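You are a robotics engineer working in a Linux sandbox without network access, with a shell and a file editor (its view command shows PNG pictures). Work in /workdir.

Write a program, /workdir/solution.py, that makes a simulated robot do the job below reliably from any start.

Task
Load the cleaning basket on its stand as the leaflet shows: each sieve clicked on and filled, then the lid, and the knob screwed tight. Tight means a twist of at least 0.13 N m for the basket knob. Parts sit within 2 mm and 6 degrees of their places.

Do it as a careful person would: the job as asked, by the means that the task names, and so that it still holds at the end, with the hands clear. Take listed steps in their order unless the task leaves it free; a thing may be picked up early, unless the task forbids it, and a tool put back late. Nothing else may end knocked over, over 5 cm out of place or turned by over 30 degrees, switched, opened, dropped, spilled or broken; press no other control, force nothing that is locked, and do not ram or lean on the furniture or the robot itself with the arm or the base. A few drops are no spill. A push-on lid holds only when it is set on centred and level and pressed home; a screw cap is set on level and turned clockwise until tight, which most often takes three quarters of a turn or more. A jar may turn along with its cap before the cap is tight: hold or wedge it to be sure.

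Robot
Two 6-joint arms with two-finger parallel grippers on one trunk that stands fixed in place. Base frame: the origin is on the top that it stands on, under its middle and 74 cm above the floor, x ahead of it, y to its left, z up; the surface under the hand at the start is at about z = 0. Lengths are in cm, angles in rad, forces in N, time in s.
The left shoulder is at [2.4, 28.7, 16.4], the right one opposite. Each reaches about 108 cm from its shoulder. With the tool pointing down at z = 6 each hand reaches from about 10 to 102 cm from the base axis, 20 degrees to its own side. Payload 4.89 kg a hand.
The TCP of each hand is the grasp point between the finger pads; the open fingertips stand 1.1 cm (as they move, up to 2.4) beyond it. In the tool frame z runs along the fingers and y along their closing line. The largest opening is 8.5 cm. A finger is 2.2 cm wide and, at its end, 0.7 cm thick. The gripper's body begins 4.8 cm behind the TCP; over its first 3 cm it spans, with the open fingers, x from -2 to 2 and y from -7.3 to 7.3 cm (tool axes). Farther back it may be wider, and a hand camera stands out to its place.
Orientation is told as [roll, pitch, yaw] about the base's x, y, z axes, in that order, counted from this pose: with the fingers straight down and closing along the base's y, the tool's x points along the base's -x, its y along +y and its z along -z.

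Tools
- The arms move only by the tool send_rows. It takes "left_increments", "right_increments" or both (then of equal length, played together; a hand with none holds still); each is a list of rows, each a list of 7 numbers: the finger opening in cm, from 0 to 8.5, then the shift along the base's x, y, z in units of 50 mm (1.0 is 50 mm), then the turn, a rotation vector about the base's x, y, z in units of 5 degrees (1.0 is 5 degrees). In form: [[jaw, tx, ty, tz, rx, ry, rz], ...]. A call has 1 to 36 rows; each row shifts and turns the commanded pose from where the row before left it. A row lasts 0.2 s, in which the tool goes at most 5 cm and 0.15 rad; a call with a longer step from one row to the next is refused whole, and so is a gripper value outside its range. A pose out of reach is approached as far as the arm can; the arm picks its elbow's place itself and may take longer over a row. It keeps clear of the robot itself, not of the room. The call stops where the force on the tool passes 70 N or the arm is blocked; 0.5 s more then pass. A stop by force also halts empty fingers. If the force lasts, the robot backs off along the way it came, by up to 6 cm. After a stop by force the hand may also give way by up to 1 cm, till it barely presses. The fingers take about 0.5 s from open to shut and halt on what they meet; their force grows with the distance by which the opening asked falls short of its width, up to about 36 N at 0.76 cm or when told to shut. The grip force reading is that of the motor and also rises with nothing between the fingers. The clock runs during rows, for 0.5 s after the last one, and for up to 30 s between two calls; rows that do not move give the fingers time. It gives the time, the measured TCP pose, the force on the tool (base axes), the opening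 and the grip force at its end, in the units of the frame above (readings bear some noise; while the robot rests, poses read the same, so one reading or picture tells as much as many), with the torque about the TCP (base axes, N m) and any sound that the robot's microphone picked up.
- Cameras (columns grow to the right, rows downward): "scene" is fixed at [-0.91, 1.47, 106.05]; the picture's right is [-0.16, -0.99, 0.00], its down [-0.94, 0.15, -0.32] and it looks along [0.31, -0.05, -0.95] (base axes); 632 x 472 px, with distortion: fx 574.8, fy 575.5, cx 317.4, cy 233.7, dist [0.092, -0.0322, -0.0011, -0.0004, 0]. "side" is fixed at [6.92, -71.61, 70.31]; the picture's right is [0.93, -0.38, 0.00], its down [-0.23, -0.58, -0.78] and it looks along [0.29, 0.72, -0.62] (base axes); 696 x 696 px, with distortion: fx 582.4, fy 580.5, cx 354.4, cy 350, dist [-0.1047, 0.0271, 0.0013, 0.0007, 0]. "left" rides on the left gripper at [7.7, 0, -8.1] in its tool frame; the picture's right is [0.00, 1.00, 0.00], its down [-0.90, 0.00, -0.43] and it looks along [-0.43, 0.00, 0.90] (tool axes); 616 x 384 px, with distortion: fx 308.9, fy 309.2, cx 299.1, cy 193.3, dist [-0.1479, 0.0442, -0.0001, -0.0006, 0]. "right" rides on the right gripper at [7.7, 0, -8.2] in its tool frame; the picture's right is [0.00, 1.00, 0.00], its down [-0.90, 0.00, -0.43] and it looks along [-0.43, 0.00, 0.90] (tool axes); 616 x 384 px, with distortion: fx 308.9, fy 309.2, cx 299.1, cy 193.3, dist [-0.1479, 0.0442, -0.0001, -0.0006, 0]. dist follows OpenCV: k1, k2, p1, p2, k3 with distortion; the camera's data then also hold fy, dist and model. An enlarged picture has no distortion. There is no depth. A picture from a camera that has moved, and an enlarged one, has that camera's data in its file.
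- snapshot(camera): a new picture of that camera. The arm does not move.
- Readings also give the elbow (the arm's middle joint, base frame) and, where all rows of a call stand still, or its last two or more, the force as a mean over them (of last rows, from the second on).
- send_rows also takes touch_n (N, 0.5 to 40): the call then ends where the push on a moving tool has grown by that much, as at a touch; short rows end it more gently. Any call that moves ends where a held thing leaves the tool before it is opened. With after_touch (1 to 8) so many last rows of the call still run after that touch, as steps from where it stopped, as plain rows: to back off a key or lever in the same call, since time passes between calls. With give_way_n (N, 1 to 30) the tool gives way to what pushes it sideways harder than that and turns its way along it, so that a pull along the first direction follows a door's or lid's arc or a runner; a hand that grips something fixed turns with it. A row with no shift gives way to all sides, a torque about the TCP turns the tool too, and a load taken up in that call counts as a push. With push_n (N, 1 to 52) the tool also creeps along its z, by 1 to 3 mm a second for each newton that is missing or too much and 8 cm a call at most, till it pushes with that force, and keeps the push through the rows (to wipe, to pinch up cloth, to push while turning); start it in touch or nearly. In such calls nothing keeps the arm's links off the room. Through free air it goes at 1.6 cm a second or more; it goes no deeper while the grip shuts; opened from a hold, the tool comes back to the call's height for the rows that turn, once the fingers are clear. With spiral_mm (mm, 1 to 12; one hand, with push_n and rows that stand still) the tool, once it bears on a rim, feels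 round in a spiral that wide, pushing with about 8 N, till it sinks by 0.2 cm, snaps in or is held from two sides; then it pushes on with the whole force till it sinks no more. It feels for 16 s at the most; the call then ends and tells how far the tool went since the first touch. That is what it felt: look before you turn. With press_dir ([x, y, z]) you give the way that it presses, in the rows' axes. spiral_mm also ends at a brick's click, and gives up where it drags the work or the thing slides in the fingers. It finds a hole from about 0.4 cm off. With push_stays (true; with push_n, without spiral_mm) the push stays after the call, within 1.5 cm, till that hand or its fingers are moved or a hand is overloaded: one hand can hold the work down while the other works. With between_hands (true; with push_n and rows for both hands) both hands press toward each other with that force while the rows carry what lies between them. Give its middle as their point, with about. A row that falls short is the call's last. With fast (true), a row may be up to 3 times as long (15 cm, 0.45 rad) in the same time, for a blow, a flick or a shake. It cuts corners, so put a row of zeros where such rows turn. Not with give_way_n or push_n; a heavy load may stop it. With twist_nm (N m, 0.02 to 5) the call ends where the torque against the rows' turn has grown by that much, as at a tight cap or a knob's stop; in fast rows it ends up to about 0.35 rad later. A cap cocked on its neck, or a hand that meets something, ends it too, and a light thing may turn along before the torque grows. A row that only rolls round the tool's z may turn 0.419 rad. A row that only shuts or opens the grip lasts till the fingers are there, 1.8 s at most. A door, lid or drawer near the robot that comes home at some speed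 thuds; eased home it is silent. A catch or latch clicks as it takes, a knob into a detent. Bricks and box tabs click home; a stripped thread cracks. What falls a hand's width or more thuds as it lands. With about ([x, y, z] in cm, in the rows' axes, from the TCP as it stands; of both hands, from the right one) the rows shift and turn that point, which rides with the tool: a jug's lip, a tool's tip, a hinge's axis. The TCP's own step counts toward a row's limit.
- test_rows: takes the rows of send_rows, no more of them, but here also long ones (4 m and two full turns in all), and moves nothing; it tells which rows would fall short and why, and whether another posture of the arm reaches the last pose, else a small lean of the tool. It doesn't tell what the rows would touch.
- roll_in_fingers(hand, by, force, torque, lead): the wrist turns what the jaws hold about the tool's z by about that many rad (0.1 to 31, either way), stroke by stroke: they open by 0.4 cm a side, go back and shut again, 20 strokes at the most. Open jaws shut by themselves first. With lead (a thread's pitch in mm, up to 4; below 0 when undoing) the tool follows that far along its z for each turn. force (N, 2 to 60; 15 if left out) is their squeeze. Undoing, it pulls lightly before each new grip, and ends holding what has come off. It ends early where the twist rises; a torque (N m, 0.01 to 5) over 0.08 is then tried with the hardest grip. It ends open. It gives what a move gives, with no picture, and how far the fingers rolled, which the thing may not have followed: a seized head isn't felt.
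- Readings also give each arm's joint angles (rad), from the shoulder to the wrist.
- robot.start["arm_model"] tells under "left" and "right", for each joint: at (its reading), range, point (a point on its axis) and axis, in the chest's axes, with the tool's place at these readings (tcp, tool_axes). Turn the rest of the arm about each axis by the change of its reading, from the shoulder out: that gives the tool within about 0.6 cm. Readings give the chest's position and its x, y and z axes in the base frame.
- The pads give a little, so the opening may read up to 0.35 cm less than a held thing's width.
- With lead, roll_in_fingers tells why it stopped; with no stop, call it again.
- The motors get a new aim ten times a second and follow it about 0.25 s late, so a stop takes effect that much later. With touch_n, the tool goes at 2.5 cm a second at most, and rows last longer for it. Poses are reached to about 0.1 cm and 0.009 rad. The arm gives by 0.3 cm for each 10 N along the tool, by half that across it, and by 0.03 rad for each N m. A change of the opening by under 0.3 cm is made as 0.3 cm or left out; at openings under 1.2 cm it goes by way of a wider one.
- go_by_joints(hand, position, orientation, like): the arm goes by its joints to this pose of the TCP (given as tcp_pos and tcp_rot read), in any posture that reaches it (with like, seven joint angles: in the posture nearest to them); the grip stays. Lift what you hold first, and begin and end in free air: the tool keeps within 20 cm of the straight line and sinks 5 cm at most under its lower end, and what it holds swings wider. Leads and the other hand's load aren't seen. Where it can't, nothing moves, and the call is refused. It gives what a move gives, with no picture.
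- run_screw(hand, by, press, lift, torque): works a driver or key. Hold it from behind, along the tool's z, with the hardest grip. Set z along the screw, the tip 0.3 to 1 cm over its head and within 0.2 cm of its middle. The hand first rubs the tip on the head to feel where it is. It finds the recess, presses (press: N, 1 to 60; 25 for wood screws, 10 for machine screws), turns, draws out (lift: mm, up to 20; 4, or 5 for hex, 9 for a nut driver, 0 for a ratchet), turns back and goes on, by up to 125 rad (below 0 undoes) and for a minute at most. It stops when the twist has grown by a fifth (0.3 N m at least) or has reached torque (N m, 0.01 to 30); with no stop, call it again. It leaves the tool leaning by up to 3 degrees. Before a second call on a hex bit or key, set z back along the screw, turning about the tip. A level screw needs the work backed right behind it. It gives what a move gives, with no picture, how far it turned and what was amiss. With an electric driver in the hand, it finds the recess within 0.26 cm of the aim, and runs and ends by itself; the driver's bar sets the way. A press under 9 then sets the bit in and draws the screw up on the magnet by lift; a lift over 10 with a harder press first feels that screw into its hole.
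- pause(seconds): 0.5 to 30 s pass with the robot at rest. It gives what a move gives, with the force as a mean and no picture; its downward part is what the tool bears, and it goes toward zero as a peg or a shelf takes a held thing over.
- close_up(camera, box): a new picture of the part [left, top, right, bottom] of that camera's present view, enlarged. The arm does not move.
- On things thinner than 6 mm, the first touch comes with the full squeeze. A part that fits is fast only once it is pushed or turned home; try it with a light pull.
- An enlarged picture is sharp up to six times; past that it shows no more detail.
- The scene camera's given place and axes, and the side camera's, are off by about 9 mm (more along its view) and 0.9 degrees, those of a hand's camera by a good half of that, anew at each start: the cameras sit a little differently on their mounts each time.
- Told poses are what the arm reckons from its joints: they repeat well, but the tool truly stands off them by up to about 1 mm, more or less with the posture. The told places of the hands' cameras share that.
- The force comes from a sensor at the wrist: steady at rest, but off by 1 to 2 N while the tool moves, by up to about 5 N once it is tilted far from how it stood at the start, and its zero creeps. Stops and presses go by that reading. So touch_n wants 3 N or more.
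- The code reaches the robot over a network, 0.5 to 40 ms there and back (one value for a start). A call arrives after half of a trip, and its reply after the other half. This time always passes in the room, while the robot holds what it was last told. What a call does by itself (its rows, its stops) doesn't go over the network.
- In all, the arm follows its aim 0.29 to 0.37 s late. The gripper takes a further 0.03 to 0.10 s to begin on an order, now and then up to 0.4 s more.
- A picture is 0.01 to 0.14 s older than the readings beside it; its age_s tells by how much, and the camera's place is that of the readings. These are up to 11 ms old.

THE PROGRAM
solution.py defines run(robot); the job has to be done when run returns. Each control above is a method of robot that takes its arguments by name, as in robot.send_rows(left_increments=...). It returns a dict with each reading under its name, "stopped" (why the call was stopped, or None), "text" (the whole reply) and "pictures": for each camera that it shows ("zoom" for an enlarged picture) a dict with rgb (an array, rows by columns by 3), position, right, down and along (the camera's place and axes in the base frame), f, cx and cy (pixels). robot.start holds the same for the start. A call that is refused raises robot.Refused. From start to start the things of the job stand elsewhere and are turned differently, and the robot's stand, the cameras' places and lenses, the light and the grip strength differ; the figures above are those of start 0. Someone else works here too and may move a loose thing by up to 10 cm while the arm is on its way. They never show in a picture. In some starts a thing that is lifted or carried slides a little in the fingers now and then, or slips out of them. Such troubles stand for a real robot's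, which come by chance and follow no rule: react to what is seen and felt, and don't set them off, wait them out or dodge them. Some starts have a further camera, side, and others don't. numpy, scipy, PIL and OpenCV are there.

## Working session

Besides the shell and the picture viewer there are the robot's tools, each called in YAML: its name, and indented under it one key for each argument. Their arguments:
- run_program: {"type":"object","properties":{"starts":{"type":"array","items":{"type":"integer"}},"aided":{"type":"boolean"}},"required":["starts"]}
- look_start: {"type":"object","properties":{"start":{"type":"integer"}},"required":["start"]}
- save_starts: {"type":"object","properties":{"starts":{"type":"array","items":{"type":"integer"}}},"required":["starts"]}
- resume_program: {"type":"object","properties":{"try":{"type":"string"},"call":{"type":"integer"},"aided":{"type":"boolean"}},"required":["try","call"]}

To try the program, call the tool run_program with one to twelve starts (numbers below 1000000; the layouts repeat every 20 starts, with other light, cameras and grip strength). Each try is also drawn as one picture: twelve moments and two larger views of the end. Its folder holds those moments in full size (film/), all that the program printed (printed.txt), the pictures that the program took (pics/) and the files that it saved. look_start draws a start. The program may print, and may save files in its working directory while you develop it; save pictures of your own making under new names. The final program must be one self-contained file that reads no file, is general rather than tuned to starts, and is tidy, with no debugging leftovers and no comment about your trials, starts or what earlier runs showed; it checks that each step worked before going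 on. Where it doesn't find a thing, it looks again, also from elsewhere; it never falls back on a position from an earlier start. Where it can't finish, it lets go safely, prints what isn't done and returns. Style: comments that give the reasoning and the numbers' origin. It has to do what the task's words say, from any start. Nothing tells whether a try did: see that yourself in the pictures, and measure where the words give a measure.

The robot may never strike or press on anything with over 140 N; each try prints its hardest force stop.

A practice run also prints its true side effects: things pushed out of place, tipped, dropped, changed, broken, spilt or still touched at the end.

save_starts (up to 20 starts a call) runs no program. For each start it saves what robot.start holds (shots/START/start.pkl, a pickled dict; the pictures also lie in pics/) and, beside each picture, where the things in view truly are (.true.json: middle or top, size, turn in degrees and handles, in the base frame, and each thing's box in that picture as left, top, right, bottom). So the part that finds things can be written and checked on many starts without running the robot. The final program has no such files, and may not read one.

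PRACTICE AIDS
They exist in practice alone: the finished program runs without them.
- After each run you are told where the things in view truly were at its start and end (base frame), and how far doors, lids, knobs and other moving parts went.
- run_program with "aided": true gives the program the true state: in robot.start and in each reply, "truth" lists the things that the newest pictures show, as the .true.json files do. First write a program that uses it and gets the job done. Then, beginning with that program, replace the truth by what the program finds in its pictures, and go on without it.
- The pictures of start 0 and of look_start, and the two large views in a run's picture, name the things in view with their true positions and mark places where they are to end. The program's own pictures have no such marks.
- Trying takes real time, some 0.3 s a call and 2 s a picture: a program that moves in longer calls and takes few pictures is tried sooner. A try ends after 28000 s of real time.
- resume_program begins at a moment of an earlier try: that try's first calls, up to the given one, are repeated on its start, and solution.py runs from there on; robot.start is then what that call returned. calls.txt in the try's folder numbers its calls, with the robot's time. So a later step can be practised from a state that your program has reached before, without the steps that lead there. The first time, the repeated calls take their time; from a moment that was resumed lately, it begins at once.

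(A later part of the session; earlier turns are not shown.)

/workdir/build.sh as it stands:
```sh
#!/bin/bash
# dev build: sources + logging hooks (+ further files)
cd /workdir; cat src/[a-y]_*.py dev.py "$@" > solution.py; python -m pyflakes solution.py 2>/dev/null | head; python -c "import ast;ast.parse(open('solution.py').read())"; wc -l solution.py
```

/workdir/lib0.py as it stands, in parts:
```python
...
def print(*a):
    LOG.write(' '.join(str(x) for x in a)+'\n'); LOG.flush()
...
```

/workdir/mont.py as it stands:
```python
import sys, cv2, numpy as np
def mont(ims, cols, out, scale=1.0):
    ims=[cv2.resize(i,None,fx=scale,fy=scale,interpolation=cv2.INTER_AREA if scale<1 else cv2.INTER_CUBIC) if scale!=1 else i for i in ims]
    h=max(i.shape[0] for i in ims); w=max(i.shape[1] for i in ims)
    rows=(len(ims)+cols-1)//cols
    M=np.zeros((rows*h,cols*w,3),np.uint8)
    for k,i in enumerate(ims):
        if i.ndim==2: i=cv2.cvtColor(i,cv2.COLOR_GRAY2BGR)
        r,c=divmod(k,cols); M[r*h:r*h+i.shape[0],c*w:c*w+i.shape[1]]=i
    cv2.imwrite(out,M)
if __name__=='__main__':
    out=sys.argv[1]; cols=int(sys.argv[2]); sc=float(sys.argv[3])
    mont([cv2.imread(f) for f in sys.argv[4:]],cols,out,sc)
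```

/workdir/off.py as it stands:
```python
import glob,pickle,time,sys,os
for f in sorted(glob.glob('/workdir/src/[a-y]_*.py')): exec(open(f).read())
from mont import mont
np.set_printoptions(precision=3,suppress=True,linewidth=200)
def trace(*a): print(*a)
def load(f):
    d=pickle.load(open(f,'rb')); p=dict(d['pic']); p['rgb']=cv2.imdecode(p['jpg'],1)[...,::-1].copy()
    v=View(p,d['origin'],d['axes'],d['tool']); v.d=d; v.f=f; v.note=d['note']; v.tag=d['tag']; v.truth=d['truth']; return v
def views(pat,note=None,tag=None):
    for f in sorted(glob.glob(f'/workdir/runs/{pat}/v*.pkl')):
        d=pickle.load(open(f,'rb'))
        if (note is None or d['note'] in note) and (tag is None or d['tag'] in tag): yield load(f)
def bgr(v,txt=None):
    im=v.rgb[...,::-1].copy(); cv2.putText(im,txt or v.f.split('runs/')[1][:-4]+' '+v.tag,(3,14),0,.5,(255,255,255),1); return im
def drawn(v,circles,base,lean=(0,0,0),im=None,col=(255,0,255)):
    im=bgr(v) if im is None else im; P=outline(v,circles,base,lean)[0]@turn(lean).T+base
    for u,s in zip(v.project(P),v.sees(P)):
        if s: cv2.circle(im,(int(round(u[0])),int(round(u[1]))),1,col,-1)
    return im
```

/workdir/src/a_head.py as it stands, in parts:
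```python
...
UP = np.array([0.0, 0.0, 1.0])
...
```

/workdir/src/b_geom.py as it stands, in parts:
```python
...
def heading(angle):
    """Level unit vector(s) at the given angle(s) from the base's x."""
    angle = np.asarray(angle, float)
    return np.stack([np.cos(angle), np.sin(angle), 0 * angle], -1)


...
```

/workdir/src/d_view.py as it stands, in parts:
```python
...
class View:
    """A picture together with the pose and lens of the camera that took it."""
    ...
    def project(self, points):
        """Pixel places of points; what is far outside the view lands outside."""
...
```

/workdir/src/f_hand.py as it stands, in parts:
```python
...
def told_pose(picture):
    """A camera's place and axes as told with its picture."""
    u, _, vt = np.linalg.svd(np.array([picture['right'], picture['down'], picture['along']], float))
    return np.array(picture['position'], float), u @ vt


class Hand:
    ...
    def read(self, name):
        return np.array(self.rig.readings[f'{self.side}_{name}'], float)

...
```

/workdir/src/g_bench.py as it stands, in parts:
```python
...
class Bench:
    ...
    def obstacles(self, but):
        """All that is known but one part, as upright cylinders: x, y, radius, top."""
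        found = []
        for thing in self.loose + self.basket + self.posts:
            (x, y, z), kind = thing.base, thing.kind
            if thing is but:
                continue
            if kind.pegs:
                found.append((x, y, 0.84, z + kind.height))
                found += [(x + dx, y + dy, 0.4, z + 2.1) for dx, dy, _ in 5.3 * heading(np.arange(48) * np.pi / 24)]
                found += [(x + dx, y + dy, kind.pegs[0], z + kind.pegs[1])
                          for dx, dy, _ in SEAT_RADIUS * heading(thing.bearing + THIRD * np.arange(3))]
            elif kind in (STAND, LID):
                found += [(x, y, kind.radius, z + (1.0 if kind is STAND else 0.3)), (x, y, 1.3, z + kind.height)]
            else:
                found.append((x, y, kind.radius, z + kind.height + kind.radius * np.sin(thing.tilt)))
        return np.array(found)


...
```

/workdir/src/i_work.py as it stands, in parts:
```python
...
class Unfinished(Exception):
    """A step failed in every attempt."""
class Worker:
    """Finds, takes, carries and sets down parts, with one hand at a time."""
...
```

```bash
cd /workdir && cat > lg.sh <<'E'
#!/bin/bash
# log without rows, views, twists, recognise
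grep -vE '^ *[0-9]+\.[0-9] +(\. |view |twist |recognise )' runs/$1/log.txt
E
chmod +x lg.sh; for s in 3 8; do echo == $s; ./lg.sh 023_start$s | grep -B3 -A4 SETBACK | cut -c1-200; done; echo; grep -E 'recognise|view .* survey' runs/023_start11/log.txt | awk '$1==83.9 || $1==650.7' | cut -c1-220
```

```text
== 3
 153.8 plan left [0.   0.   1.68 0.25] [21.926  7.556  0.032] [-0.004 -0.004  0.   ] gap 6.158 1.000
 156.8 seen red sieve [21.813  7.495  0.026] [-0.001 -0.003  0.   ] 2.007 0.757
 162.7 last [0. 0. 0.] [0. 0. 0.] 0.000 short 0.000
 162.7 SETBACK clicking on the red sieve the red sieve is not between the fingers
 165.8 STEP clicking on the red sieve 1
 169.3 inspect red sieve [ 0.278 -0.499  0.631] [-0.003 -0.006  0.   ] 0.061 0.988 11.312
 173.4 survey left [('blue sieve', [38.8, 10.5, 0.1]), ('gauze lid', [37.6, -4.3, 0.0]), ('yellow sieve', [9.1, 22.7, 0.0]), ('gold bezel', [29.0, -31.2, 1.6]), ('steel case', [22.6, -25.9, 1.3]), ('s
 173.4 plan left [0.   0.   1.68 0.25] [23.399 15.498  0.051] [-0.005 -0.005  0.   ] gap 8.262 1.000
--
 769.3 plan right [-0.6   0.    2.2   0.25] [37.627 -4.339  0.03 ] [-0.002 -0.005  0.   ] gap 1.162 1.180
 775.1 seen gauze lid [37.439 -4.433  0.048] [-0.001  0.001  0.   ] 0.000 0.821
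 782.0 last [-0.023  0.012 -0.022] [-0.  0.  0.] 0.839 short 0.000
 785.6 SETBACK setting on the lid the right hand did not arrive (stopped in row 6 (right hand): the held thing left the tool; the commanded pose is now the measured one)
 787.9 STEP setting on the lid 1
 791.8 inspect gauze lid [-0.217  0.001 -0.159] [0.007 0.014 0.   ] 0.375 0.409 False
 794.6 survey right [('basket knob', [12.6, -0.4, 0.0]), ('gauze lid', [37.2, -4.6, 0.2])] 10
 794.6 plan right [-0.6   0.    2.2   0.25] [37.177 -4.572  0.168] [ 0.001 -0.     0.   ] gap 1.115 1.180
--
 869.1 plan left [0.   0.   2.67 0.25] [12.6 -0.4  0. ] [0. 0. 0.] gap 4.349 1.000
 872.8 seen basket knob [12.704 -0.258 -0.066] [ 0.003 -0.007  0.   ] 0.000 0.786
 879.7 last [-0.471  0.041  0.108] [-0.003 -0.004  0.   ] 0.120 short 0.000
 879.7 SETBACK screwing on the knob the basket knob is not between the fingers
 883.3 STEP screwing on the knob 1
 887.3 inspect basket knob [-0.281  0.169 -0.014] [ 0.01  -0.001  0.   ] 0.105 0.734 False
 891.1 survey left [('basket knob', [12.7, -0.3, -0.2])] 10
 891.1 plan left [0.   0.   2.67 0.25] [12.715 -0.262 -0.216] [ 0.001 -0.     0.   ] gap 4.242 1.000
 903.5 seen basket knob [12.637 -0.267  0.008] [ 0.002 -0.002  0.   ] 0.000 0.781
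 912.6 last [-0.005  0.096  0.21 ] [ 0.    -0.005  0.   ] 0.045 short 0.000
 912.6 SETBACK screwing on the knob the basket knob is not between the fingers
 916.4 STEP screwing on the knob 2
 920.7 inspect basket knob [-0.315  0.089 -0.206] [0.001 0.013 0.   ] 0.108 0.732 False
 924.5 survey left [('basket knob', [12.8, -0.3, -0.2])] 10
 924.5 plan left [0.8  0.   2.67 0.25] [12.784 -0.326 -0.215] [ 0.    -0.002  0.   ] gap 1.231 1.400
== 8
 265.9 plan right [-0.035  0.     3.92   0.25 ] [ 15.8 -18.    0. ] [0. 0. 0.] gap 7.556 1.011
 269.6 seen steel case [ 15.874 -18.022  -0.1  ] [-0.005 -0.014  0.   ] 1.475 0.766
 276.8 last [0. 0. 0.] [0. 0. 0.] 0.000 short 0.000
 276.8 SETBACK putting in a steel case the steel case is not between the fingers
 281.1 STEP putting in a steel case 1
 285.6 inspect steel case [ 0.259 -0.388 -0.206] [-0.007 -0.008  0.   ] 0.184 0.130 -79.000
 292.0 survey right [('blue sieve', [41.6, 8.0, 0.1]), ('yellow sieve', [43.2, 24.1, 0.1]), ('gauze lid', [44.2, -7.6, 0.3]), ('basket knob', [47.3, -29.4, -0.1]), ('copper cover', [36.9, -28.0, 1.5])
 292.0 plan right [-0.07  0.    3.92  0.25] [ 12.896 -13.881  -0.121] [ 0.001 -0.004  0.   ] gap 9.834 1.021

  83.9    view 26 survey
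  83.9    view 27 survey
  83.9       recognise [ 19.89 -17.83   0.9 ] [('steel ', 0.47, 0.14), ('gold b', 0.88, 0.48), ('copper', 0.43, 0.19), ('basket', 0.33, 0.44)] [ 19.794 -17.847   1.657]
  83.9    view 28 survey
  83.9       recognise [ 15.39 -14.23   0.9 ] [('steel ', 0.85, 0.05), ('gold b', 0.62, 0.49), ('copper', 0.5, 0.25), ('basket', 0.47, 0.48)] [ 15.467 -14.284   1.44 ]
  83.9    view 29 survey
  83.9       recognise [ 11.49 -19.18   0.9 ] [('steel ', 0.78, 0.06), ('gold b', 0.59, 0.46), ('copper', 0.53, 0.24), ('basket', 0.48, 0.48)] [ 11.532 -19.121   1.398]
  83.9    view 30 survey
  83.9       recognise [ 27.69 -16.78   0.9 ] [('steel ', 0.47, 0.45), ('gold b', 0.47, 0.14), ('copper', 0.82, 0.05), ('basket', 0.42, 0.43)] [ 28.153 -16.552   1.392]
  83.9    view 31 survey
  83.9       recognise [ 23.79 -21.43   0.9 ] [('steel ', 0.55, 0.45), ('gold b', 0.5, 0.14), ('copper', 0.83, 0.06), ('basket', 0.45, 0.44)] [ 24.124 -21.388   1.695]
  83.9    view 32 survey
  83.9       recognise [ 20.04 -25.93   0.9 ] [('steel ', 0.57, 0.49), ('gold b', 0.48, 0.11), ('copper', 0.5, 0.05), ('basket', 0.49, 0.49)] [ 20.198 -26.157   0.29 ]
  83.9    view 33 survey
  83.9       recognise [ 15.84 -22.78   0.9 ] [('steel ', 0.46, 0.33), ('gold b', 0.84, 0.48), ('copper', 0.48, 0.2), ('basket', 0.38, 0.42)] [ 15.878 -22.657   1.692]
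  83.9    view 34 survey
  83.9       recognise [15.99  9.62  0.9 ] [('steel ', 0.2, 0.06), ('gold b', 0.22, 0.44), ('copper', 0.25, 0.34), ('basket', 0.34, 0.62)] [16.257 10.222 -0.165]
  83.9    view 35 survey
  83.9       recognise [ 23.94 -13.18   0.9 ] [('steel ', 0.48, 0.32), ('gold b', 0.91, 0.27), ('copper', 0.3, 0.17), ('basket', 0.33, 0.44)] [ 23.707 -13.039   1.617]
  83.9    view 36 survey
  83.9       recognise [ 22.29 -23.98   0.9 ] [('steel ', 0.11, 0.35), ('gold b', 0.15, 0.13), ('copper', 0.11, 0.19), ('basket', 0.11, 0.4)] [ 23.073 -24.42    0.892]
  83.9    view 37 survey
  83.9       recognise [ 15.99 -17.98   0.9 ] [('steel ', 0.09, 0.33), ('gold b', 0.12, 0.16), ('copper', 0.1, 0.19), ('basket', 0.11, 0.43)] [ 16.344 -18.895   2.021]
  83.9    view 38 survey
  83.9       recognise [ 20.34 -14.38   0.9 ] [('steel ', 0.13, 0.31), ('gold b', 0.18, 0.18), ('copper', 0.09, 0.2), ('basket', 0.11, 0.44)] [ 20.55  -14.439   1.011]
  83.9    view 39 survey
  83.9       recognise [ 27.09 -19.93   0.9 ] [('steel ', 0.12, 0.36), ('gold b', 0.11, 0.17), ('copper', 0.11, 0.19), ('basket', 0.12, 0.42)] [ 26.459 -19.363   0.544]
  83.9    view 40 survey
  83.9       recognise [ 26.64 -42.13   0.9 ] [('steel ', 0.12, 0.34), ('gold b', 0.25, 0.04), ('copper', 0.14, 0.29), ('basket', 0.12, 0.36)] [ 26.293 -41.496   1.964]
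  83.9    view 41 survey
  83.9       recognise [ 24.99 -40.78   0.9 ] [('steel ', 0.16, 0.39), ('gold b', 0.19, 0.1), ('copper', 0.17, 0.19), ('basket', 0.18, 0.4)] [ 25.874 -41.204  -0.187]
  83.9    view 42 survey
  83.9       recognise [ 39.09 -40.93   0.9 ] [('steel ', 0.13, 0.35), ('gold b', 0.12, 0.13), ('copper', 0.11, 0.31), ('basket', 0.08, 0.35)] [ 40.907 -40.335  -0.223]
  83.9    view 43 survey
  83.9       recognise [ 11.19 -38.98   0.9 ] [('steel ', 0.12, 0.17), ('gold b', 0.12, 0.43), ('copper', 0.12, 0.45), ('basket', 0.11, 0.63)] [ 11.311 -39.658   1.976]
  83.9    view 44 survey
  83.9       recognise [ 32.34 -44.23   0.9 ] [('steel ', 0.07, 0.35), ('gold b', 0.11, 0.14), ('copper', 0.1, 0.16), ('basket', 0.1, 0.39)] [ 32.047 -43.48    1.433]
  83.9    view 45 survey
  83.9       recognise [ 39.99 -38.23   0.9 ] [('steel ', 0.13, 0.39), ('gold b', 0.21, 0.15), ('copper', 0.19, 0.15), ('basket', 0.14, 0.37)] [ 40.204 -39.186   0.879]
  83.9    view 46 survey
  83.9       recognise [ 24.39 -34.48   0.9 ] [('steel ', 0.07, 0.23), ('gold b', 0.04, 0.47), ('copper', 0.04, 0.51), ('basket', 0.04, 0.67)] [ 24.325 -35.143   2.043]
  83.9    view 47 survey
  83.9       recognise [ 27.09 -40.18   0.9 ] [('steel ', 0.11, 0.36), ('gold b', 0.12, 0.08), ('copper', 0.14, 0.15), ('basket', 0.12, 0.32)] [ 26.44  -40.402   1.458]
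  83.9    view 48 survey
  83.9       recognise [  8.94 -19.18   0.9 ] [('steel ', 0.06, 0.23), ('gold b', 0.07, 0.33), ('copper', 0.11, 0.19), ('basket', 0.1, 0.39)] [  8.662 -19.552   0.452]
  83.9    view 49 survey
  83.9       recognise [ 17.19 -11.38   0.9 ] [('steel ', 0.09, 0.32), ('gold b', 0.12, 0.18), ('copper', 0.07, 0.18), ('basket', 0.12, 0.43)] [ 17.037 -12.322   1.295]
  83.9    view 50 survey
  83.9       recognise [ 12.09 -22.48   0.9 ] [('steel ', 0.15, 0.33), ('gold b', 0.09, 0.22), ('copper', 0.11, 0.17), ('basket', 0.11, 0.4)] [ 12.671 -22.493   0.329]
 650.7    view 147 survey
 650.7    view 148 survey
 650.7       recognise [ 27.69 -16.7    0.9 ] [('steel ', 0.47, 0.43), ('gold b', 0.48, 0.15), ('copper', 0.84, 0.05), ('basket', 0.43, 0.44)] [ 28.142 -16.488   1.472]
 650.7    view 149 survey
 650.7       recognise [ 23.64 -21.5    0.9 ] [('steel ', 0.55, 0.45), ('gold b', 0.47, 0.13), ('copper', 0.83, 0.07), ('basket', 0.46, 0.46)] [ 24.167 -21.324   1.576]
 650.7    view 150 survey
 650.7       recognise [ 15.69 -22.55   0.9 ] [('steel ', 0.59, 0.33), ('gold b', 0.55, 0.17), ('copper', 0.47, 0.19), ('basket', 0.31, 0.43)] [ 15.935 -22.634   0.771]
 650.7    view 151 survey
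 650.7       recognise [ 20.04 -25.85   0.9 ] [('steel ', 0.57, 0.47), ('gold b', 0.49, 0.11), ('copper', 0.5, 0.05), ('basket', 0.48, 0.5)] [ 20.195 -26.057   0.371]
 650.7    view 152 survey
 650.7       recognise [ 17.64 -12.35   0.9 ] [('steel ', 0.11, 0.35), ('gold b', 0.1, 0.15), ('copper', 0.11, 0.16), ('basket', 0.11, 0.41)] [ 17.37  -12.345   2.05 ]
 650.7    view 153 survey
 650.7       recognise [19.14 -9.2   0.9 ] [('steel ', 0.38, 0.36), ('gold b', 0.45, 0.1), ('copper', 0.35, 0.19), ('basket', 0.34, 0.44)] [19.306 -9.553  1.607]
 650.7    view 154 survey
 650.7       recognise [ 19.59 -17.6    0.9 ] [('steel ', 0.49, 0.33), ('gold b', 0.53, 0.16), ('copper', 0.3, 0.18), ('basket', 0.36, 0.44)] [ 20.077 -17.71   -0.487]
 650.7    view 155 survey
 650.7       recognise [ 22.29 -24.05   0.9 ] [('steel ', 0.11, 0.36), ('gold b', 0.15, 0.15), ('copper', 0.14, 0.19), ('basket', 0.11, 0.41)] [ 23.195 -24.427   0.428]
 650.7    view 156 survey
 650.7       recognise [ 13.59 -16.7    0.9 ] [('steel ', 0.15, 0.35), ('gold b', 0.16, 0.14), ('copper', 0.14, 0.17), ('basket', 0.14, 0.41)] [ 12.95  -16.162   0.879]
 650.7    view 157 survey
 650.7       recognise [ 39.09 -40.85   0.9 ] [('steel ', 0.12, 0.36), ('gold b', 0.13, 0.11), ('copper', 0.13, 0.3), ('basket', 0.11, 0.36)] [ 40.162 -39.674   0.957]
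 650.7    view 158 survey
 650.7       recognise [ 15.69 -14.45   0.9 ] [('steel ', 0.49, 0.37), ('gold b', 0.41, 0.12), ('copper', 0.32, 0.18), ('basket', 0.35, 0.41)] [ 15.475 -14.396   1.269]
 650.7    view 159 survey
 650.7       recognise [ 11.49 -19.25   0.9 ] [('steel ', 0.44, 0.37), ('gold b', 0.41, 0.13), ('copper', 0.31, 0.17), ('basket', 0.35, 0.43)] [ 11.631 -19.105   0.891]
 650.7    view 160 survey
 650.7       recognise [ 23.49 -12.8    0.9 ] [('steel ', 0.55, 0.34), ('gold b', 0.56, 0.15), ('copper', 0.36, 0.17), ('basket', 0.26, 0.41)] [ 24.162 -12.698  -0.525]
 650.7    view 161 survey
 650.7       recognise [ 20.49 -14.3    0.9 ] [('steel ', 0.1, 0.31), ('gold b', 0.13, 0.18), ('copper', 0.09, 0.2), ('basket', 0.06, 0.44)] [ 20.465 -14.456   1.453]
 650.7    view 162 survey
 650.7       recognise [ 26.64 -42.2    0.9 ] [('steel ', 0.1, 0.36), ('gold b', 0.24, 0.04), ('copper', 0.12, 0.19), ('basket', 0.1, 0.28)] [ 26.301 -41.442   1.944]
 650.7    view 163 survey
 650.7       recognise [ 26.34 -19.55   0.9 ] [('steel ', 0.13, 0.35), ('gold b', 0.13, 0.16), ('copper', 0.11, 0.18), ('basket', 0.13, 0.41)] [ 26.706 -19.311  -0.206]
 650.7    view 164 survey
 650.7       recognise [ 11.19 -38.9    0.9 ] [('steel ', 0.11, 0.19), ('gold b', 0.1, 0.43), ('copper', 0.14, 0.45), ('basket', 0.11, 0.64)] [ 10.903 -39.847  -0.116]
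 650.7    view 165 survey
 650.7       recognise [ 30.69 -16.25   0.9 ] [('steel ', 0.05, 0.31), ('gold b', 0.1, 0.16), ('copper', 0.08, 0.26), ('basket', 0.09, 0.53)] [ 29.646 -16.269   0.922]
 650.7    view 166 survey
 650.7       recognise [ 32.34 -44.15   0.9 ] [('steel ', 0.1, 0.35), ('gold b', 0.1, 0.15), ('copper', 0.09, 0.16), ('basket', 0.08, 0.39)] [ 32.813 -44.258  -0.21 ]
 650.7    view 167 survey
 650.7       recognise [ 24.99 -40.85   0.9 ] [('steel ', 0.19, 0.36), ('gold b', 0.2, 0.17), ('copper', 0.15, 0.19), ('basket', 0.16, 0.36)] [ 25.712 -41.231  -0.17 ]
 650.7    view 168 survey
 650.7       recognise [ 12.39 -22.25   0.9 ] [('steel ', 0.15, 0.35), ('gold b', 0.14, 0.16), ('copper', 0.11, 0.16), ('basket', 0.14, 0.4)] [ 12.591 -22.066   1.504]
 650.7    view 169 survey
 650.7       recognise [ 32.64 -38.9    0.9 ] [('steel ', 0.19, 0.34), ('gold b', 0.17, 0.14), ('copper', 0.16, 0.17), ('basket', 0.14, 0.43)] [ 31.841 -38.476   1.977]
 650.7    view 170 survey
 650.7       recognise [  9.99 -20.9    0.9 ] [('steel ', 0.1, 0.22), ('gold b', 0.08, 0.43), ('copper', 0.13, 0.19), ('basket', 0.11, 0.4)] [ 11.21  -19.714   2.043]
 650.7    view 171 survey
 650.7       recognise [ 16.29 -18.8    0.9 ] [('steel ', 0.07, 0.33), ('gold b', 0.09, 0.17), ('copper', 0.09, 0.16), ('basket', 0.07, 0.43)] [ 17.288 -19.47   -0.201]
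 650.7    view 172 survey
 650.7       recognise [ 35.79 -39.5    0.9 ] [('steel ', 0.16, 0.36), ('gold b', 0.17, 0.14), ('copper', 0.14, 0.19), ('basket', 0.12, 0.38)] [ 35.713 -39.604  -0.23 ]
 650.7    view 173 survey
 650.7       recognise [ 20.94 -28.85   0.9 ] [('steel ', 0.07, 0.24), ('gold b', 0.07, 0.35), ('copper', 0.12, 0.28), ('basket', 0.09, 0.53)] [ 20.425 -29.014   0.391]
```

```bash
cd /workdir && cat show.py; grep -nE 'view' runs/023_start3/log.txt | awk '$2>868 && $2<945' | tr '\n' ';' | cut -c1-1500; echo; ./lg.sh 023_start3 | awk '$1>920' | cut -c1-200 | head -20
```

```text
from off import *
# usage: show.py run n n n ... ; montage of views
ims=[]; run=None
for a in sys.argv[1:]:
    if not a.isdigit(): run=a; continue
    v=load(f'runs/{run}/v{int(a):03d}.pkl'); im=bgr(v); s=470/max(im.shape[:2]); ims.append(cv2.resize(im,None,fx=s,fy=s,interpolation=cv2.INTER_AREA))
mont(ims,4,'v/a.png')
757: 872.8    view 196 take;762: 879.7    view 197 take;769: 885.8    view 198 two_views;771: 887.3    view 199 two_views;774: 891.1    view 200 survey;775: 891.1    view 201 survey;777: 891.1    view 202 survey;782: 903.5    view 203 take;790: 912.6    view 204 take;797: 919.2    view 205 two_views;799: 920.7    view 206 two_views;802: 924.5    view 207 survey;803: 924.5    view 208 survey;805: 924.5    view 209 survey;810: 938.2    view 210 take;

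 920.7 inspect basket knob [-0.315  0.089 -0.206] [0.001 0.013 0.   ] 0.108 0.732 False
 924.5 survey left [('basket knob', [12.8, -0.3, -0.2])] 10
 924.5 plan left [0.8  0.   2.67 0.25] [12.784 -0.326 -0.215] [ 0.    -0.002  0.   ] gap 1.231 1.400
 938.2 seen basket knob [12.616 -0.257 -0.011] [0.008 0.004 0.   ] 0.000 0.718
 946.1 last [-0.005 -0.053  0.041] [-0.006  0.005  0.   ] 0.679 short 0.000
 951.6 in_fingers basket knob [-0.014 -0.053 -0.072] [0.01  0.006 0.   ] 0.799 0.646 2.590
 959.2 lowered basket knob [0.006 0.017 0.068] [-0.4  0.6  0.6]
1106.0 inspect basket knob [-0.006 -0.001 -0.055] [-0.003  0.006  0.   ] 0.714 0.023 False
```

```bash
cd /workdir && python show.py 023_start3 196 197 203 204 210 211 023_start11 32 151
```

```text
(no output)
```

View /workdir/v/a.png

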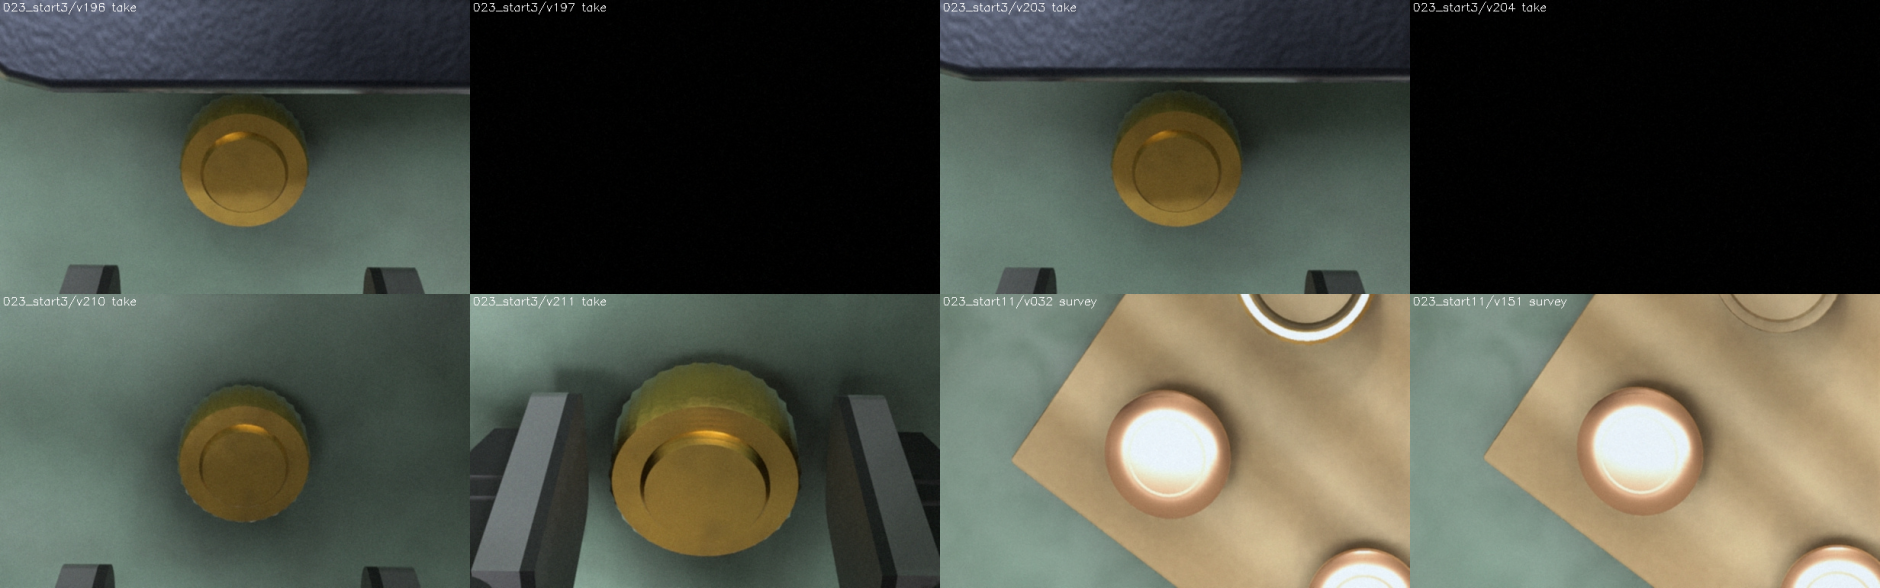

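```bash
cd /workdir && python - <<'E'
from off import *
import json
ims=[]
for c in('scene','side'):
    im=cv2.imread(f'start0/pics/000_{c}.png'); ims.append(cv2.resize(im,None,fx=700/im.shape[0],fy=700/im.shape[0]))
cv2.imwrite('v/a.png',np.hstack(ims))
for n in (196,203):
    v=load(f'runs/023_start3/v{n}.pkl'); print(v.origin,v.size)
    # rays through the edge of the trunk
    for u in ((300,118),(600,122),(60,116),(0,90)):
        d=np.r_[(np.array(u)-v.centre)/v.focal,1]@v.axes
        print(u,[ (v.origin+d*(z-v.origin[2])/d[2]).round(1).tolist() for z in (0,4,8,12,14)])
E
```

```text
[ 4.901 -0.425 17.001] [616. 385.]
(300, 118) [[11.5, -0.6, 0.0], [9.9, -0.5, 4.0], [8.4, -0.5, 8.0], [6.8, -0.5, 12.0], [6.1, -0.5, 14.0]]
(600, 122) [[11.5, 4.4, 0.0], [10.0, 3.2, 4.0], [8.4, 2.1, 8.0], [6.8, 1.0, 12.0], [6.1, 0.4, 14.0]]
(60, 116) [[11.4, -4.5, 0.0], [9.9, -3.6, 4.0], [8.4, -2.6, 8.0], [6.8, -1.6, 12.0], [6.1, -1.2, 14.0]]
(0, 90) [[11.0, -5.5, 0.0], [9.5, -4.3, 4.0], [8.1, -3.1, 8.0], [6.7, -1.9, 12.0], [6.0, -1.3, 14.0]]
[ 5.037 -0.313 16.897] [616. 385.]
(300, 118) [[11.5, -0.4, 0.0], [10.0, -0.4, 4.0], [8.4, -0.4, 8.0], [6.9, -0.3, 12.0], [6.1, -0.3, 14.0]]
(600, 122) [[11.6, 4.4, 0.0], [10.0, 3.3, 4.0], [8.5, 2.2, 8.0], [6.9, 1.1, 12.0], [6.2, 0.5, 14.0]]
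(60, 116) [[11.5, -4.3, 0.0], [9.9, -3.4, 4.0], [8.4, -2.4, 8.0], [6.9, -1.5, 12.0], [6.1, -1.0, 14.0]]
(0, 90) [[11.0, -5.3, 0.0], [9.6, -4.1, 4.0], [8.2, -2.9, 8.0], [6.8, -1.7, 12.0], [6.1, -1.2, 14.0]]
```

View /workdir/v/a.png

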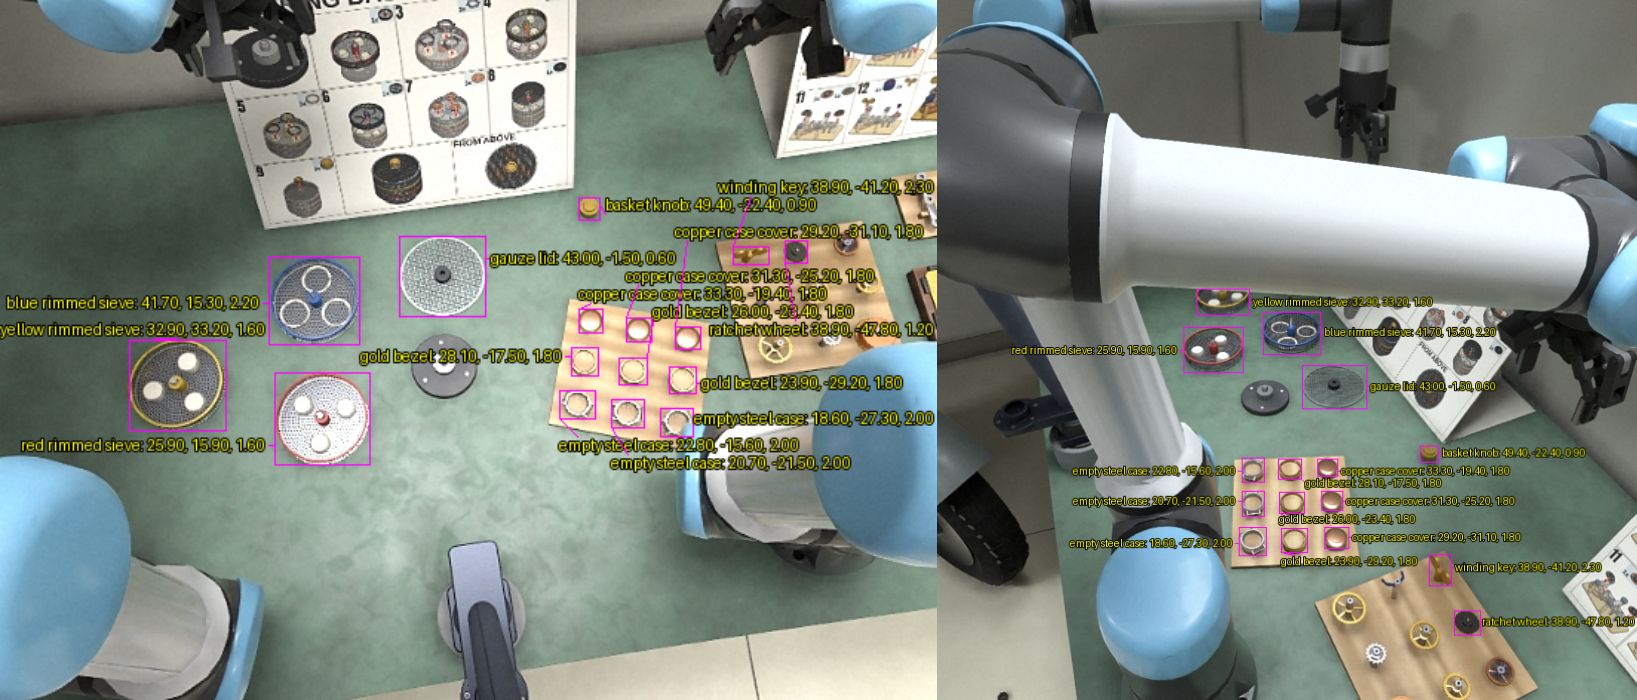

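```bash
cd /workdir && ls shots | tr '\n' ' '; python - <<'E'
from off import *
ims=[]
for s in sorted(os.listdir('shots'),key=int)[:20]:
    st=pickle.load(open(f'shots/{s}/start.pkl','rb')); p=st['pictures']['scene']
    o,a=told_pose(p); v=View(p,o,a,None); im=v.rgb[...,::-1].copy()
    for z,col in((13,(0,0,255)),(0,(0,255,255))):
        for u in v.project(7*heading(np.arange(36)*np.pi/18)+z*UP): cv2.circle(im,(int(u[0]),int(u[1])),1,col,-1)
    u=v.project(np.array([3.,0,8])); c=cv2.getRectSubPix(im,(200,200),(float(u[0]),float(u[1]))); c=cv2.resize(c,(300,300)); cv2.putText(c,f"{s} {o.round(0)}",(3,14),0,.45,(255,0,255),1); ims.append(c)
mont(ims,5,'v/a.png')
E
```

```text
0 1 10 11 12 13 14 15 16 17 18 19 2 3 4 5 6 7 8 9 
```

View /workdir/v/a.png

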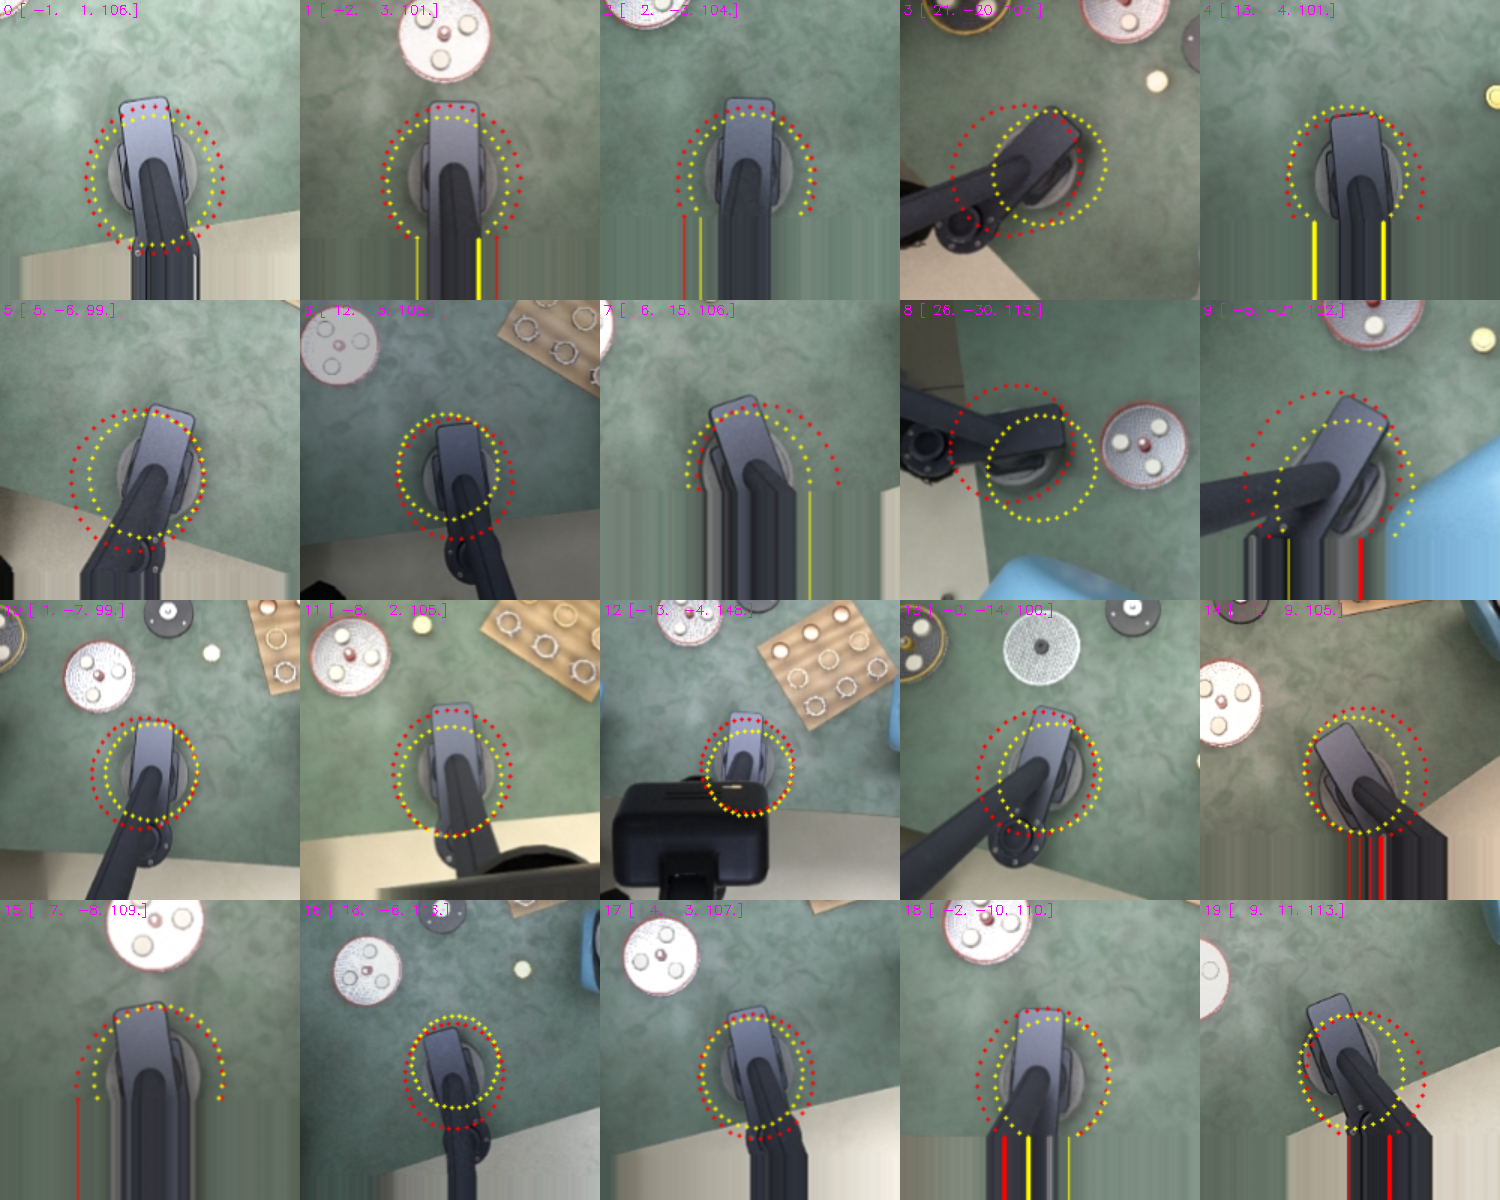

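```bash
cd /workdir && python - <<'E'
p='src/g_bench.py'; s=open(p).read()
s=s.replace("""        found = []
        for thing in self.loose + self.basket + self.posts:""","""        found = [(2.0, 0.0, 6.0, 100.0)]  # the robot's own trunk, with the bracket on its front
        for thing in self.loose + self.basket + self.posts:""")
open(p,'w').write(s)
E
cat >> dev_drop.py <<'E'
Worker.ATTEMPTS=4
_find=Worker.find; _lost=[0]
def _f(self,kind):
    try: return _find(self,kind)
    except Setback:
        raise Unfinished('lost '+kind.name)
Worker.find=_f
E
echo "DROP={'steel case':0.4,'gold bezel':0.4,'copper cover':0.4,'basket knob':0.5}" > dp.py; ./build.sh dev_drop.py dp.py
```

```text
1545 solution.py
```

run_program:
  starts: [1,13,15]
  aided: true

```text
start 1: the program ran to its end; ended at 2201 s after 1162 calls; force stops 0; side effects: none; picture: runs/024_start1/film.png
truly, at the start (base frame, cm): empty steel case middle [26.1, -15.8, 2.0], turned -128.0 degrees; empty steel case middle [24.2, -21.6, 2.0], turned -103.0 degrees; empty steel case middle [22.3, -27.5, 2.0], turned -78.0 degrees; gold bezel middle [31.4, -17.5, 1.8], turned -128.0 degrees; gold bezel middle [29.5, -23.4, 1.8], turned -103.0 degrees; gold bezel middle [27.6, -29.3, 1.8], turned -78.0 degrees; copper case cover middle [36.8, -19.2, 1.8], turned -128.0 degrees; copper case cover middle [34.9, -25.1, 1.8], turned -103.0 degrees; copper case cover middle [32.9, -31.0, 1.8], turned -78.0 degrees; gauze lid middle [43.5, 1.9, 0.6], turned -88.0 degrees; red rimmed sieve middle [16.2, 0.9, 1.6], turned 82.0 degrees; yellow rimmed sieve middle [35.0, 34.5, 1.6], turned 92.0 degrees; blue rimmed sieve middle [40.1, 18.0, 2.2], turned 95.0 degrees; basket knob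 middle [45.4, -30.5, 0.9], turned -159.0 degrees; basket leaflet middle [63.0, -2.4, 13.3], turned -88.0 degrees; winding key middle [38.9, -41.2, 2.3], turned -90.0 degrees
truly, at the end (base frame, cm): empty steel case middle [33.6, 0.0, 2.9], turned -90.0 degrees; empty steel case middle [26.7, -8.5, 0.4], turned -113.0 degrees; empty steel case middle [28.9, -2.8, 2.9], turned 151.0 degrees; gold bezel middle [28.8, 2.7, 5.0], turned 174.0 degrees; gold bezel middle [29.2, -7.8, 0.7], turned -118.0 degrees; gold bezel middle [29.0, -2.8, 5.0], turned -17.0 degrees; copper case cover middle [33.6, 0.1, 7.4], turned -124.0 degrees; copper case cover middle [28.9, 2.6, 7.4], turned -159.0 degrees; copper case cover middle [29.0, -2.8, 7.4], turned 73.0 degrees; gauze lid middle [30.5, 0.0, 9.7], turned -66.0 degrees; red rimmed sieve middle [30.5, 0.0, 3.8], turned 150.0 degrees; yellow rimmed sieve middle [30.5, 0.0, 6.1], turned 151.0 degrees; blue rimmed sieve middle [30.5, 0.0, 9.0], turned 32.0 degrees; basket knob middle [33.5, -6.1, 1.4], turned -147.0 degrees; pallet anchor middle [32.5, -40.8, 2.7], turned -90.0 degrees; winding key middle [38.9, -41.2, 2.3], turned -90.0 degrees
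putting in a steel case: dropped on purpose
checking a steel case: the fingers met something above the steel case
checking a steel case: the fingers met something above the steel case
checking a steel case: the fingers met something above the steel case
clicking on the yellow sieve: the left hand did not arrive (stopped in row 8 (left hand): the held thing left the tool; the commanded pose is now the measured one)
putting in a gold bezel: dropped on purpose
checking a gold bezel: the fingers met something above the gold bezel
checking a gold bezel: the fingers met something above the gold bezel
checking a gold bezel: the fingers met something above the gold bezel
checking a gold bezel: the fingers met something above the gold bezel
making room: the fingers met something above the steel case
putting in a copper cover: dropped on purpose
screwing on the knob: dropped on purpose
Not done: lost basket knob, and the steps after it.

start 13: the program ran to its end; ended at 1946 s after 1308 calls; force stops 0; side effects: none; picture: runs/024_start13/film.png
truly, at the start (base frame, cm): empty steel case middle [25.8, -19.9, 2.0], turned -110.0 degrees; empty steel case middle [25.7, -26.1, 2.0], turned -85.0 degrees; empty steel case middle [25.7, -32.3, 2.0], turned -60.0 degrees; gold bezel middle [31.4, -19.9, 1.8], turned -110.0 degrees; gold bezel middle [31.3, -26.1, 1.8], turned -85.0 degrees; gold bezel middle [31.3, -32.3, 1.8], turned -60.0 degrees; copper case cover middle [37.0, -19.9, 1.8], turned -110.0 degrees; copper case cover middle [36.9, -26.1, 1.8], turned -85.0 degrees; copper case cover middle [36.9, -32.3, 1.8], turned -60.0 degrees; gauze lid middle [16.4, 6.6, 0.6], turned -148.0 degrees; red rimmed sieve middle [34.8, 27.9, 1.6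], turned 93.0 degrees; yellow rimmed sieve middle [11.7, 25.7, 1.6], turned -109.0 degrees; blue rimmed sieve middle [37.0, 11.0, 2.2], turned -90.0 degrees; basket knob middle [7.0, -20.8, 0.9], turned 119.0 degrees; basket leaflet middle [55.8, -8.0, 13.3], turned -94.0 degrees; winding key middle [33.9, -46.2, 2.3], turned -90.0 degrees
truly, at the end (base frame, cm): empty steel case middle [28.5, -5.0, 2.9], turned -90.0 degrees; empty steel case middle [24.0, -7.7, 2.9], turned -30.0 degrees; empty steel case middle [23.9, -2.3, 2.9], turned -150.0 degrees; gold bezel middle [28.7, -5.0, 5.0], turned -110.0 degrees; gold bezel middle [23.9, -2.3, 5.0], turned -145.0 degrees; gold bezel middle [24.0, -7.7, 5.0], turned 0.0 degrees; copper case cover middle [28.6, -4.8, 7.4], turned -109.0 degrees; copper case cover middle [23.9, -2.3, 7.4], turned 143.0 degrees; copper case cover middle [24.0, -7.7, 7.4], turned 2.0 degrees; gauze lid middle [25.5, -5.0, 9.7], turned -138.0 degrees; red rimmed sieve middle [25.5, -5.0, 3.8], turned 150.0 degrees; yellow rimmed sieve middle [25.5, -5.0, 6.1], turned -90.0 degrees; blue rimmed sieve middle [25.5, -5.0, 9.0], turned -89.0 degrees; basket knob middle [25.5, -5.0, 11.0], turned 101.0 degrees; winding key middle [33.9, -46.2, 2.3], turned -90.0 degrees; case parts board middle [31.3, -26.1, 0.9], turned -90.0 degrees
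putting in a steel case: dropped on purpose
putting in a steel case: no grip reaches the steel case
putting in a steel case: the steel case would not go onto its seat
putting in a steel case: dropped on purpose
putting in a copper cover: dropped on purpose
The basket is loaded and its knob is tight.

start 15: the program ran to its end; ended at 2393 s after 1406 calls; force stops 0; side effects: none; picture: runs/024_start15/film.png
truly, at the start (base frame, cm): empty steel case middle [15.8, -24.1, 2.0], turned -92.0 degrees; empty steel case middle [17.7, -30.0, 2.0], turned -67.0 degrees; empty steel case middle [19.7, -35.8, 2.0], turned -42.0 degrees; gold bezel middle [21.1, -22.3, 1.8], turned -92.0 degrees; gold bezel middle [23.0, -28.2, 1.8], turned -67.0 degrees; gold bezel middle [25.0, -34.1, 1.8], turned -42.0 degrees; copper case cover middle [26.4, -20.5, 1.8], turned -92.0 degrees; copper case cover middle [28.3, -26.4, 1.8], turned -67.0 degrees; copper case cover middle [30.3, -32.3, 1.8], turned -42.0 degrees; gauze lid middle [43.6, -8.9, 0.6], turned 59.0 degrees; red rimmed sieve middle [16.2, -2.6, 1.6], turned 174.0 degrees; yellow rimmed sieve middle [26.9, 24.2, 1.6], turned -174.0 degrees; blue rimmed sieve middle [40.3, 9.1, 2.2], turned -105.0 degrees; basket knob middle [26.7, -1.4, 0.9], turned -66.0 degrees; basket leaflet middle [63.3, -8.2, 13.3], turned -91.0 degrees; winding key middle [38.9, -51.2, 2.3], turned -90.0 degrees
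truly, at the end (base frame, cm): empty steel case middle [33.6, -10.0, 2.9], turned -90.0 degrees; empty steel case middle [28.9, -7.3, 2.9], turned -150.0 degrees; empty steel case middle [29.1, -12.8, 2.9], turned -30.0 degrees; gold bezel middle [33.6, -10.0, 5.0], turned -91.0 degrees; gold bezel middle [28.8, -7.3, 5.0], turned -126.0 degrees; gold bezel middle [29.0, -12.7, 5.0], turned 19.0 degrees; copper case cover middle [33.5, -10.0, 7.4], turned -100.0 degrees; copper case cover middle [28.9, -7.4, 7.4], turned -145.0 degrees; copper case cover middle [28.9, -12.7, 7.4], turned -41.0 degrees; gauze lid middle [30.5, -10.0, 9.7], turned 93.0 degrees; red rimmed sieve middle [30.5, -10.0, 3.8], turned 151.0 degrees; yellow rimmed sieve middle [30.5, -10.0, 6.1], turned 151.0 degrees; blue rimmed sieve middle [30.5, -10.0, 9.0], turned -89.0 degrees; basket knob middle [30.5, -10.0, 11.0], turned -99.0 degrees; pallet anchor middle [32.5, -50.8, 2.7], turned -90.0 degrees; winding key middle [38.9, -51.2, 2.3], turned -90.0 degrees
making room: the basket knob slipped out
putting in a steel case: the right hand did not arrive (stopped in row 6 (right hand): the held thing left the tool; the commanded pose is now the measured one)
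putting in a gold bezel: dropped on purpose
putting in a copper cover: dropped on purpose
putting in a copper cover: the copper cover would not go onto its seat
putting in a copper cover: the fingers closed to 0.0 cm on the copper cover
The basket is loaded and its knob is tight.
```

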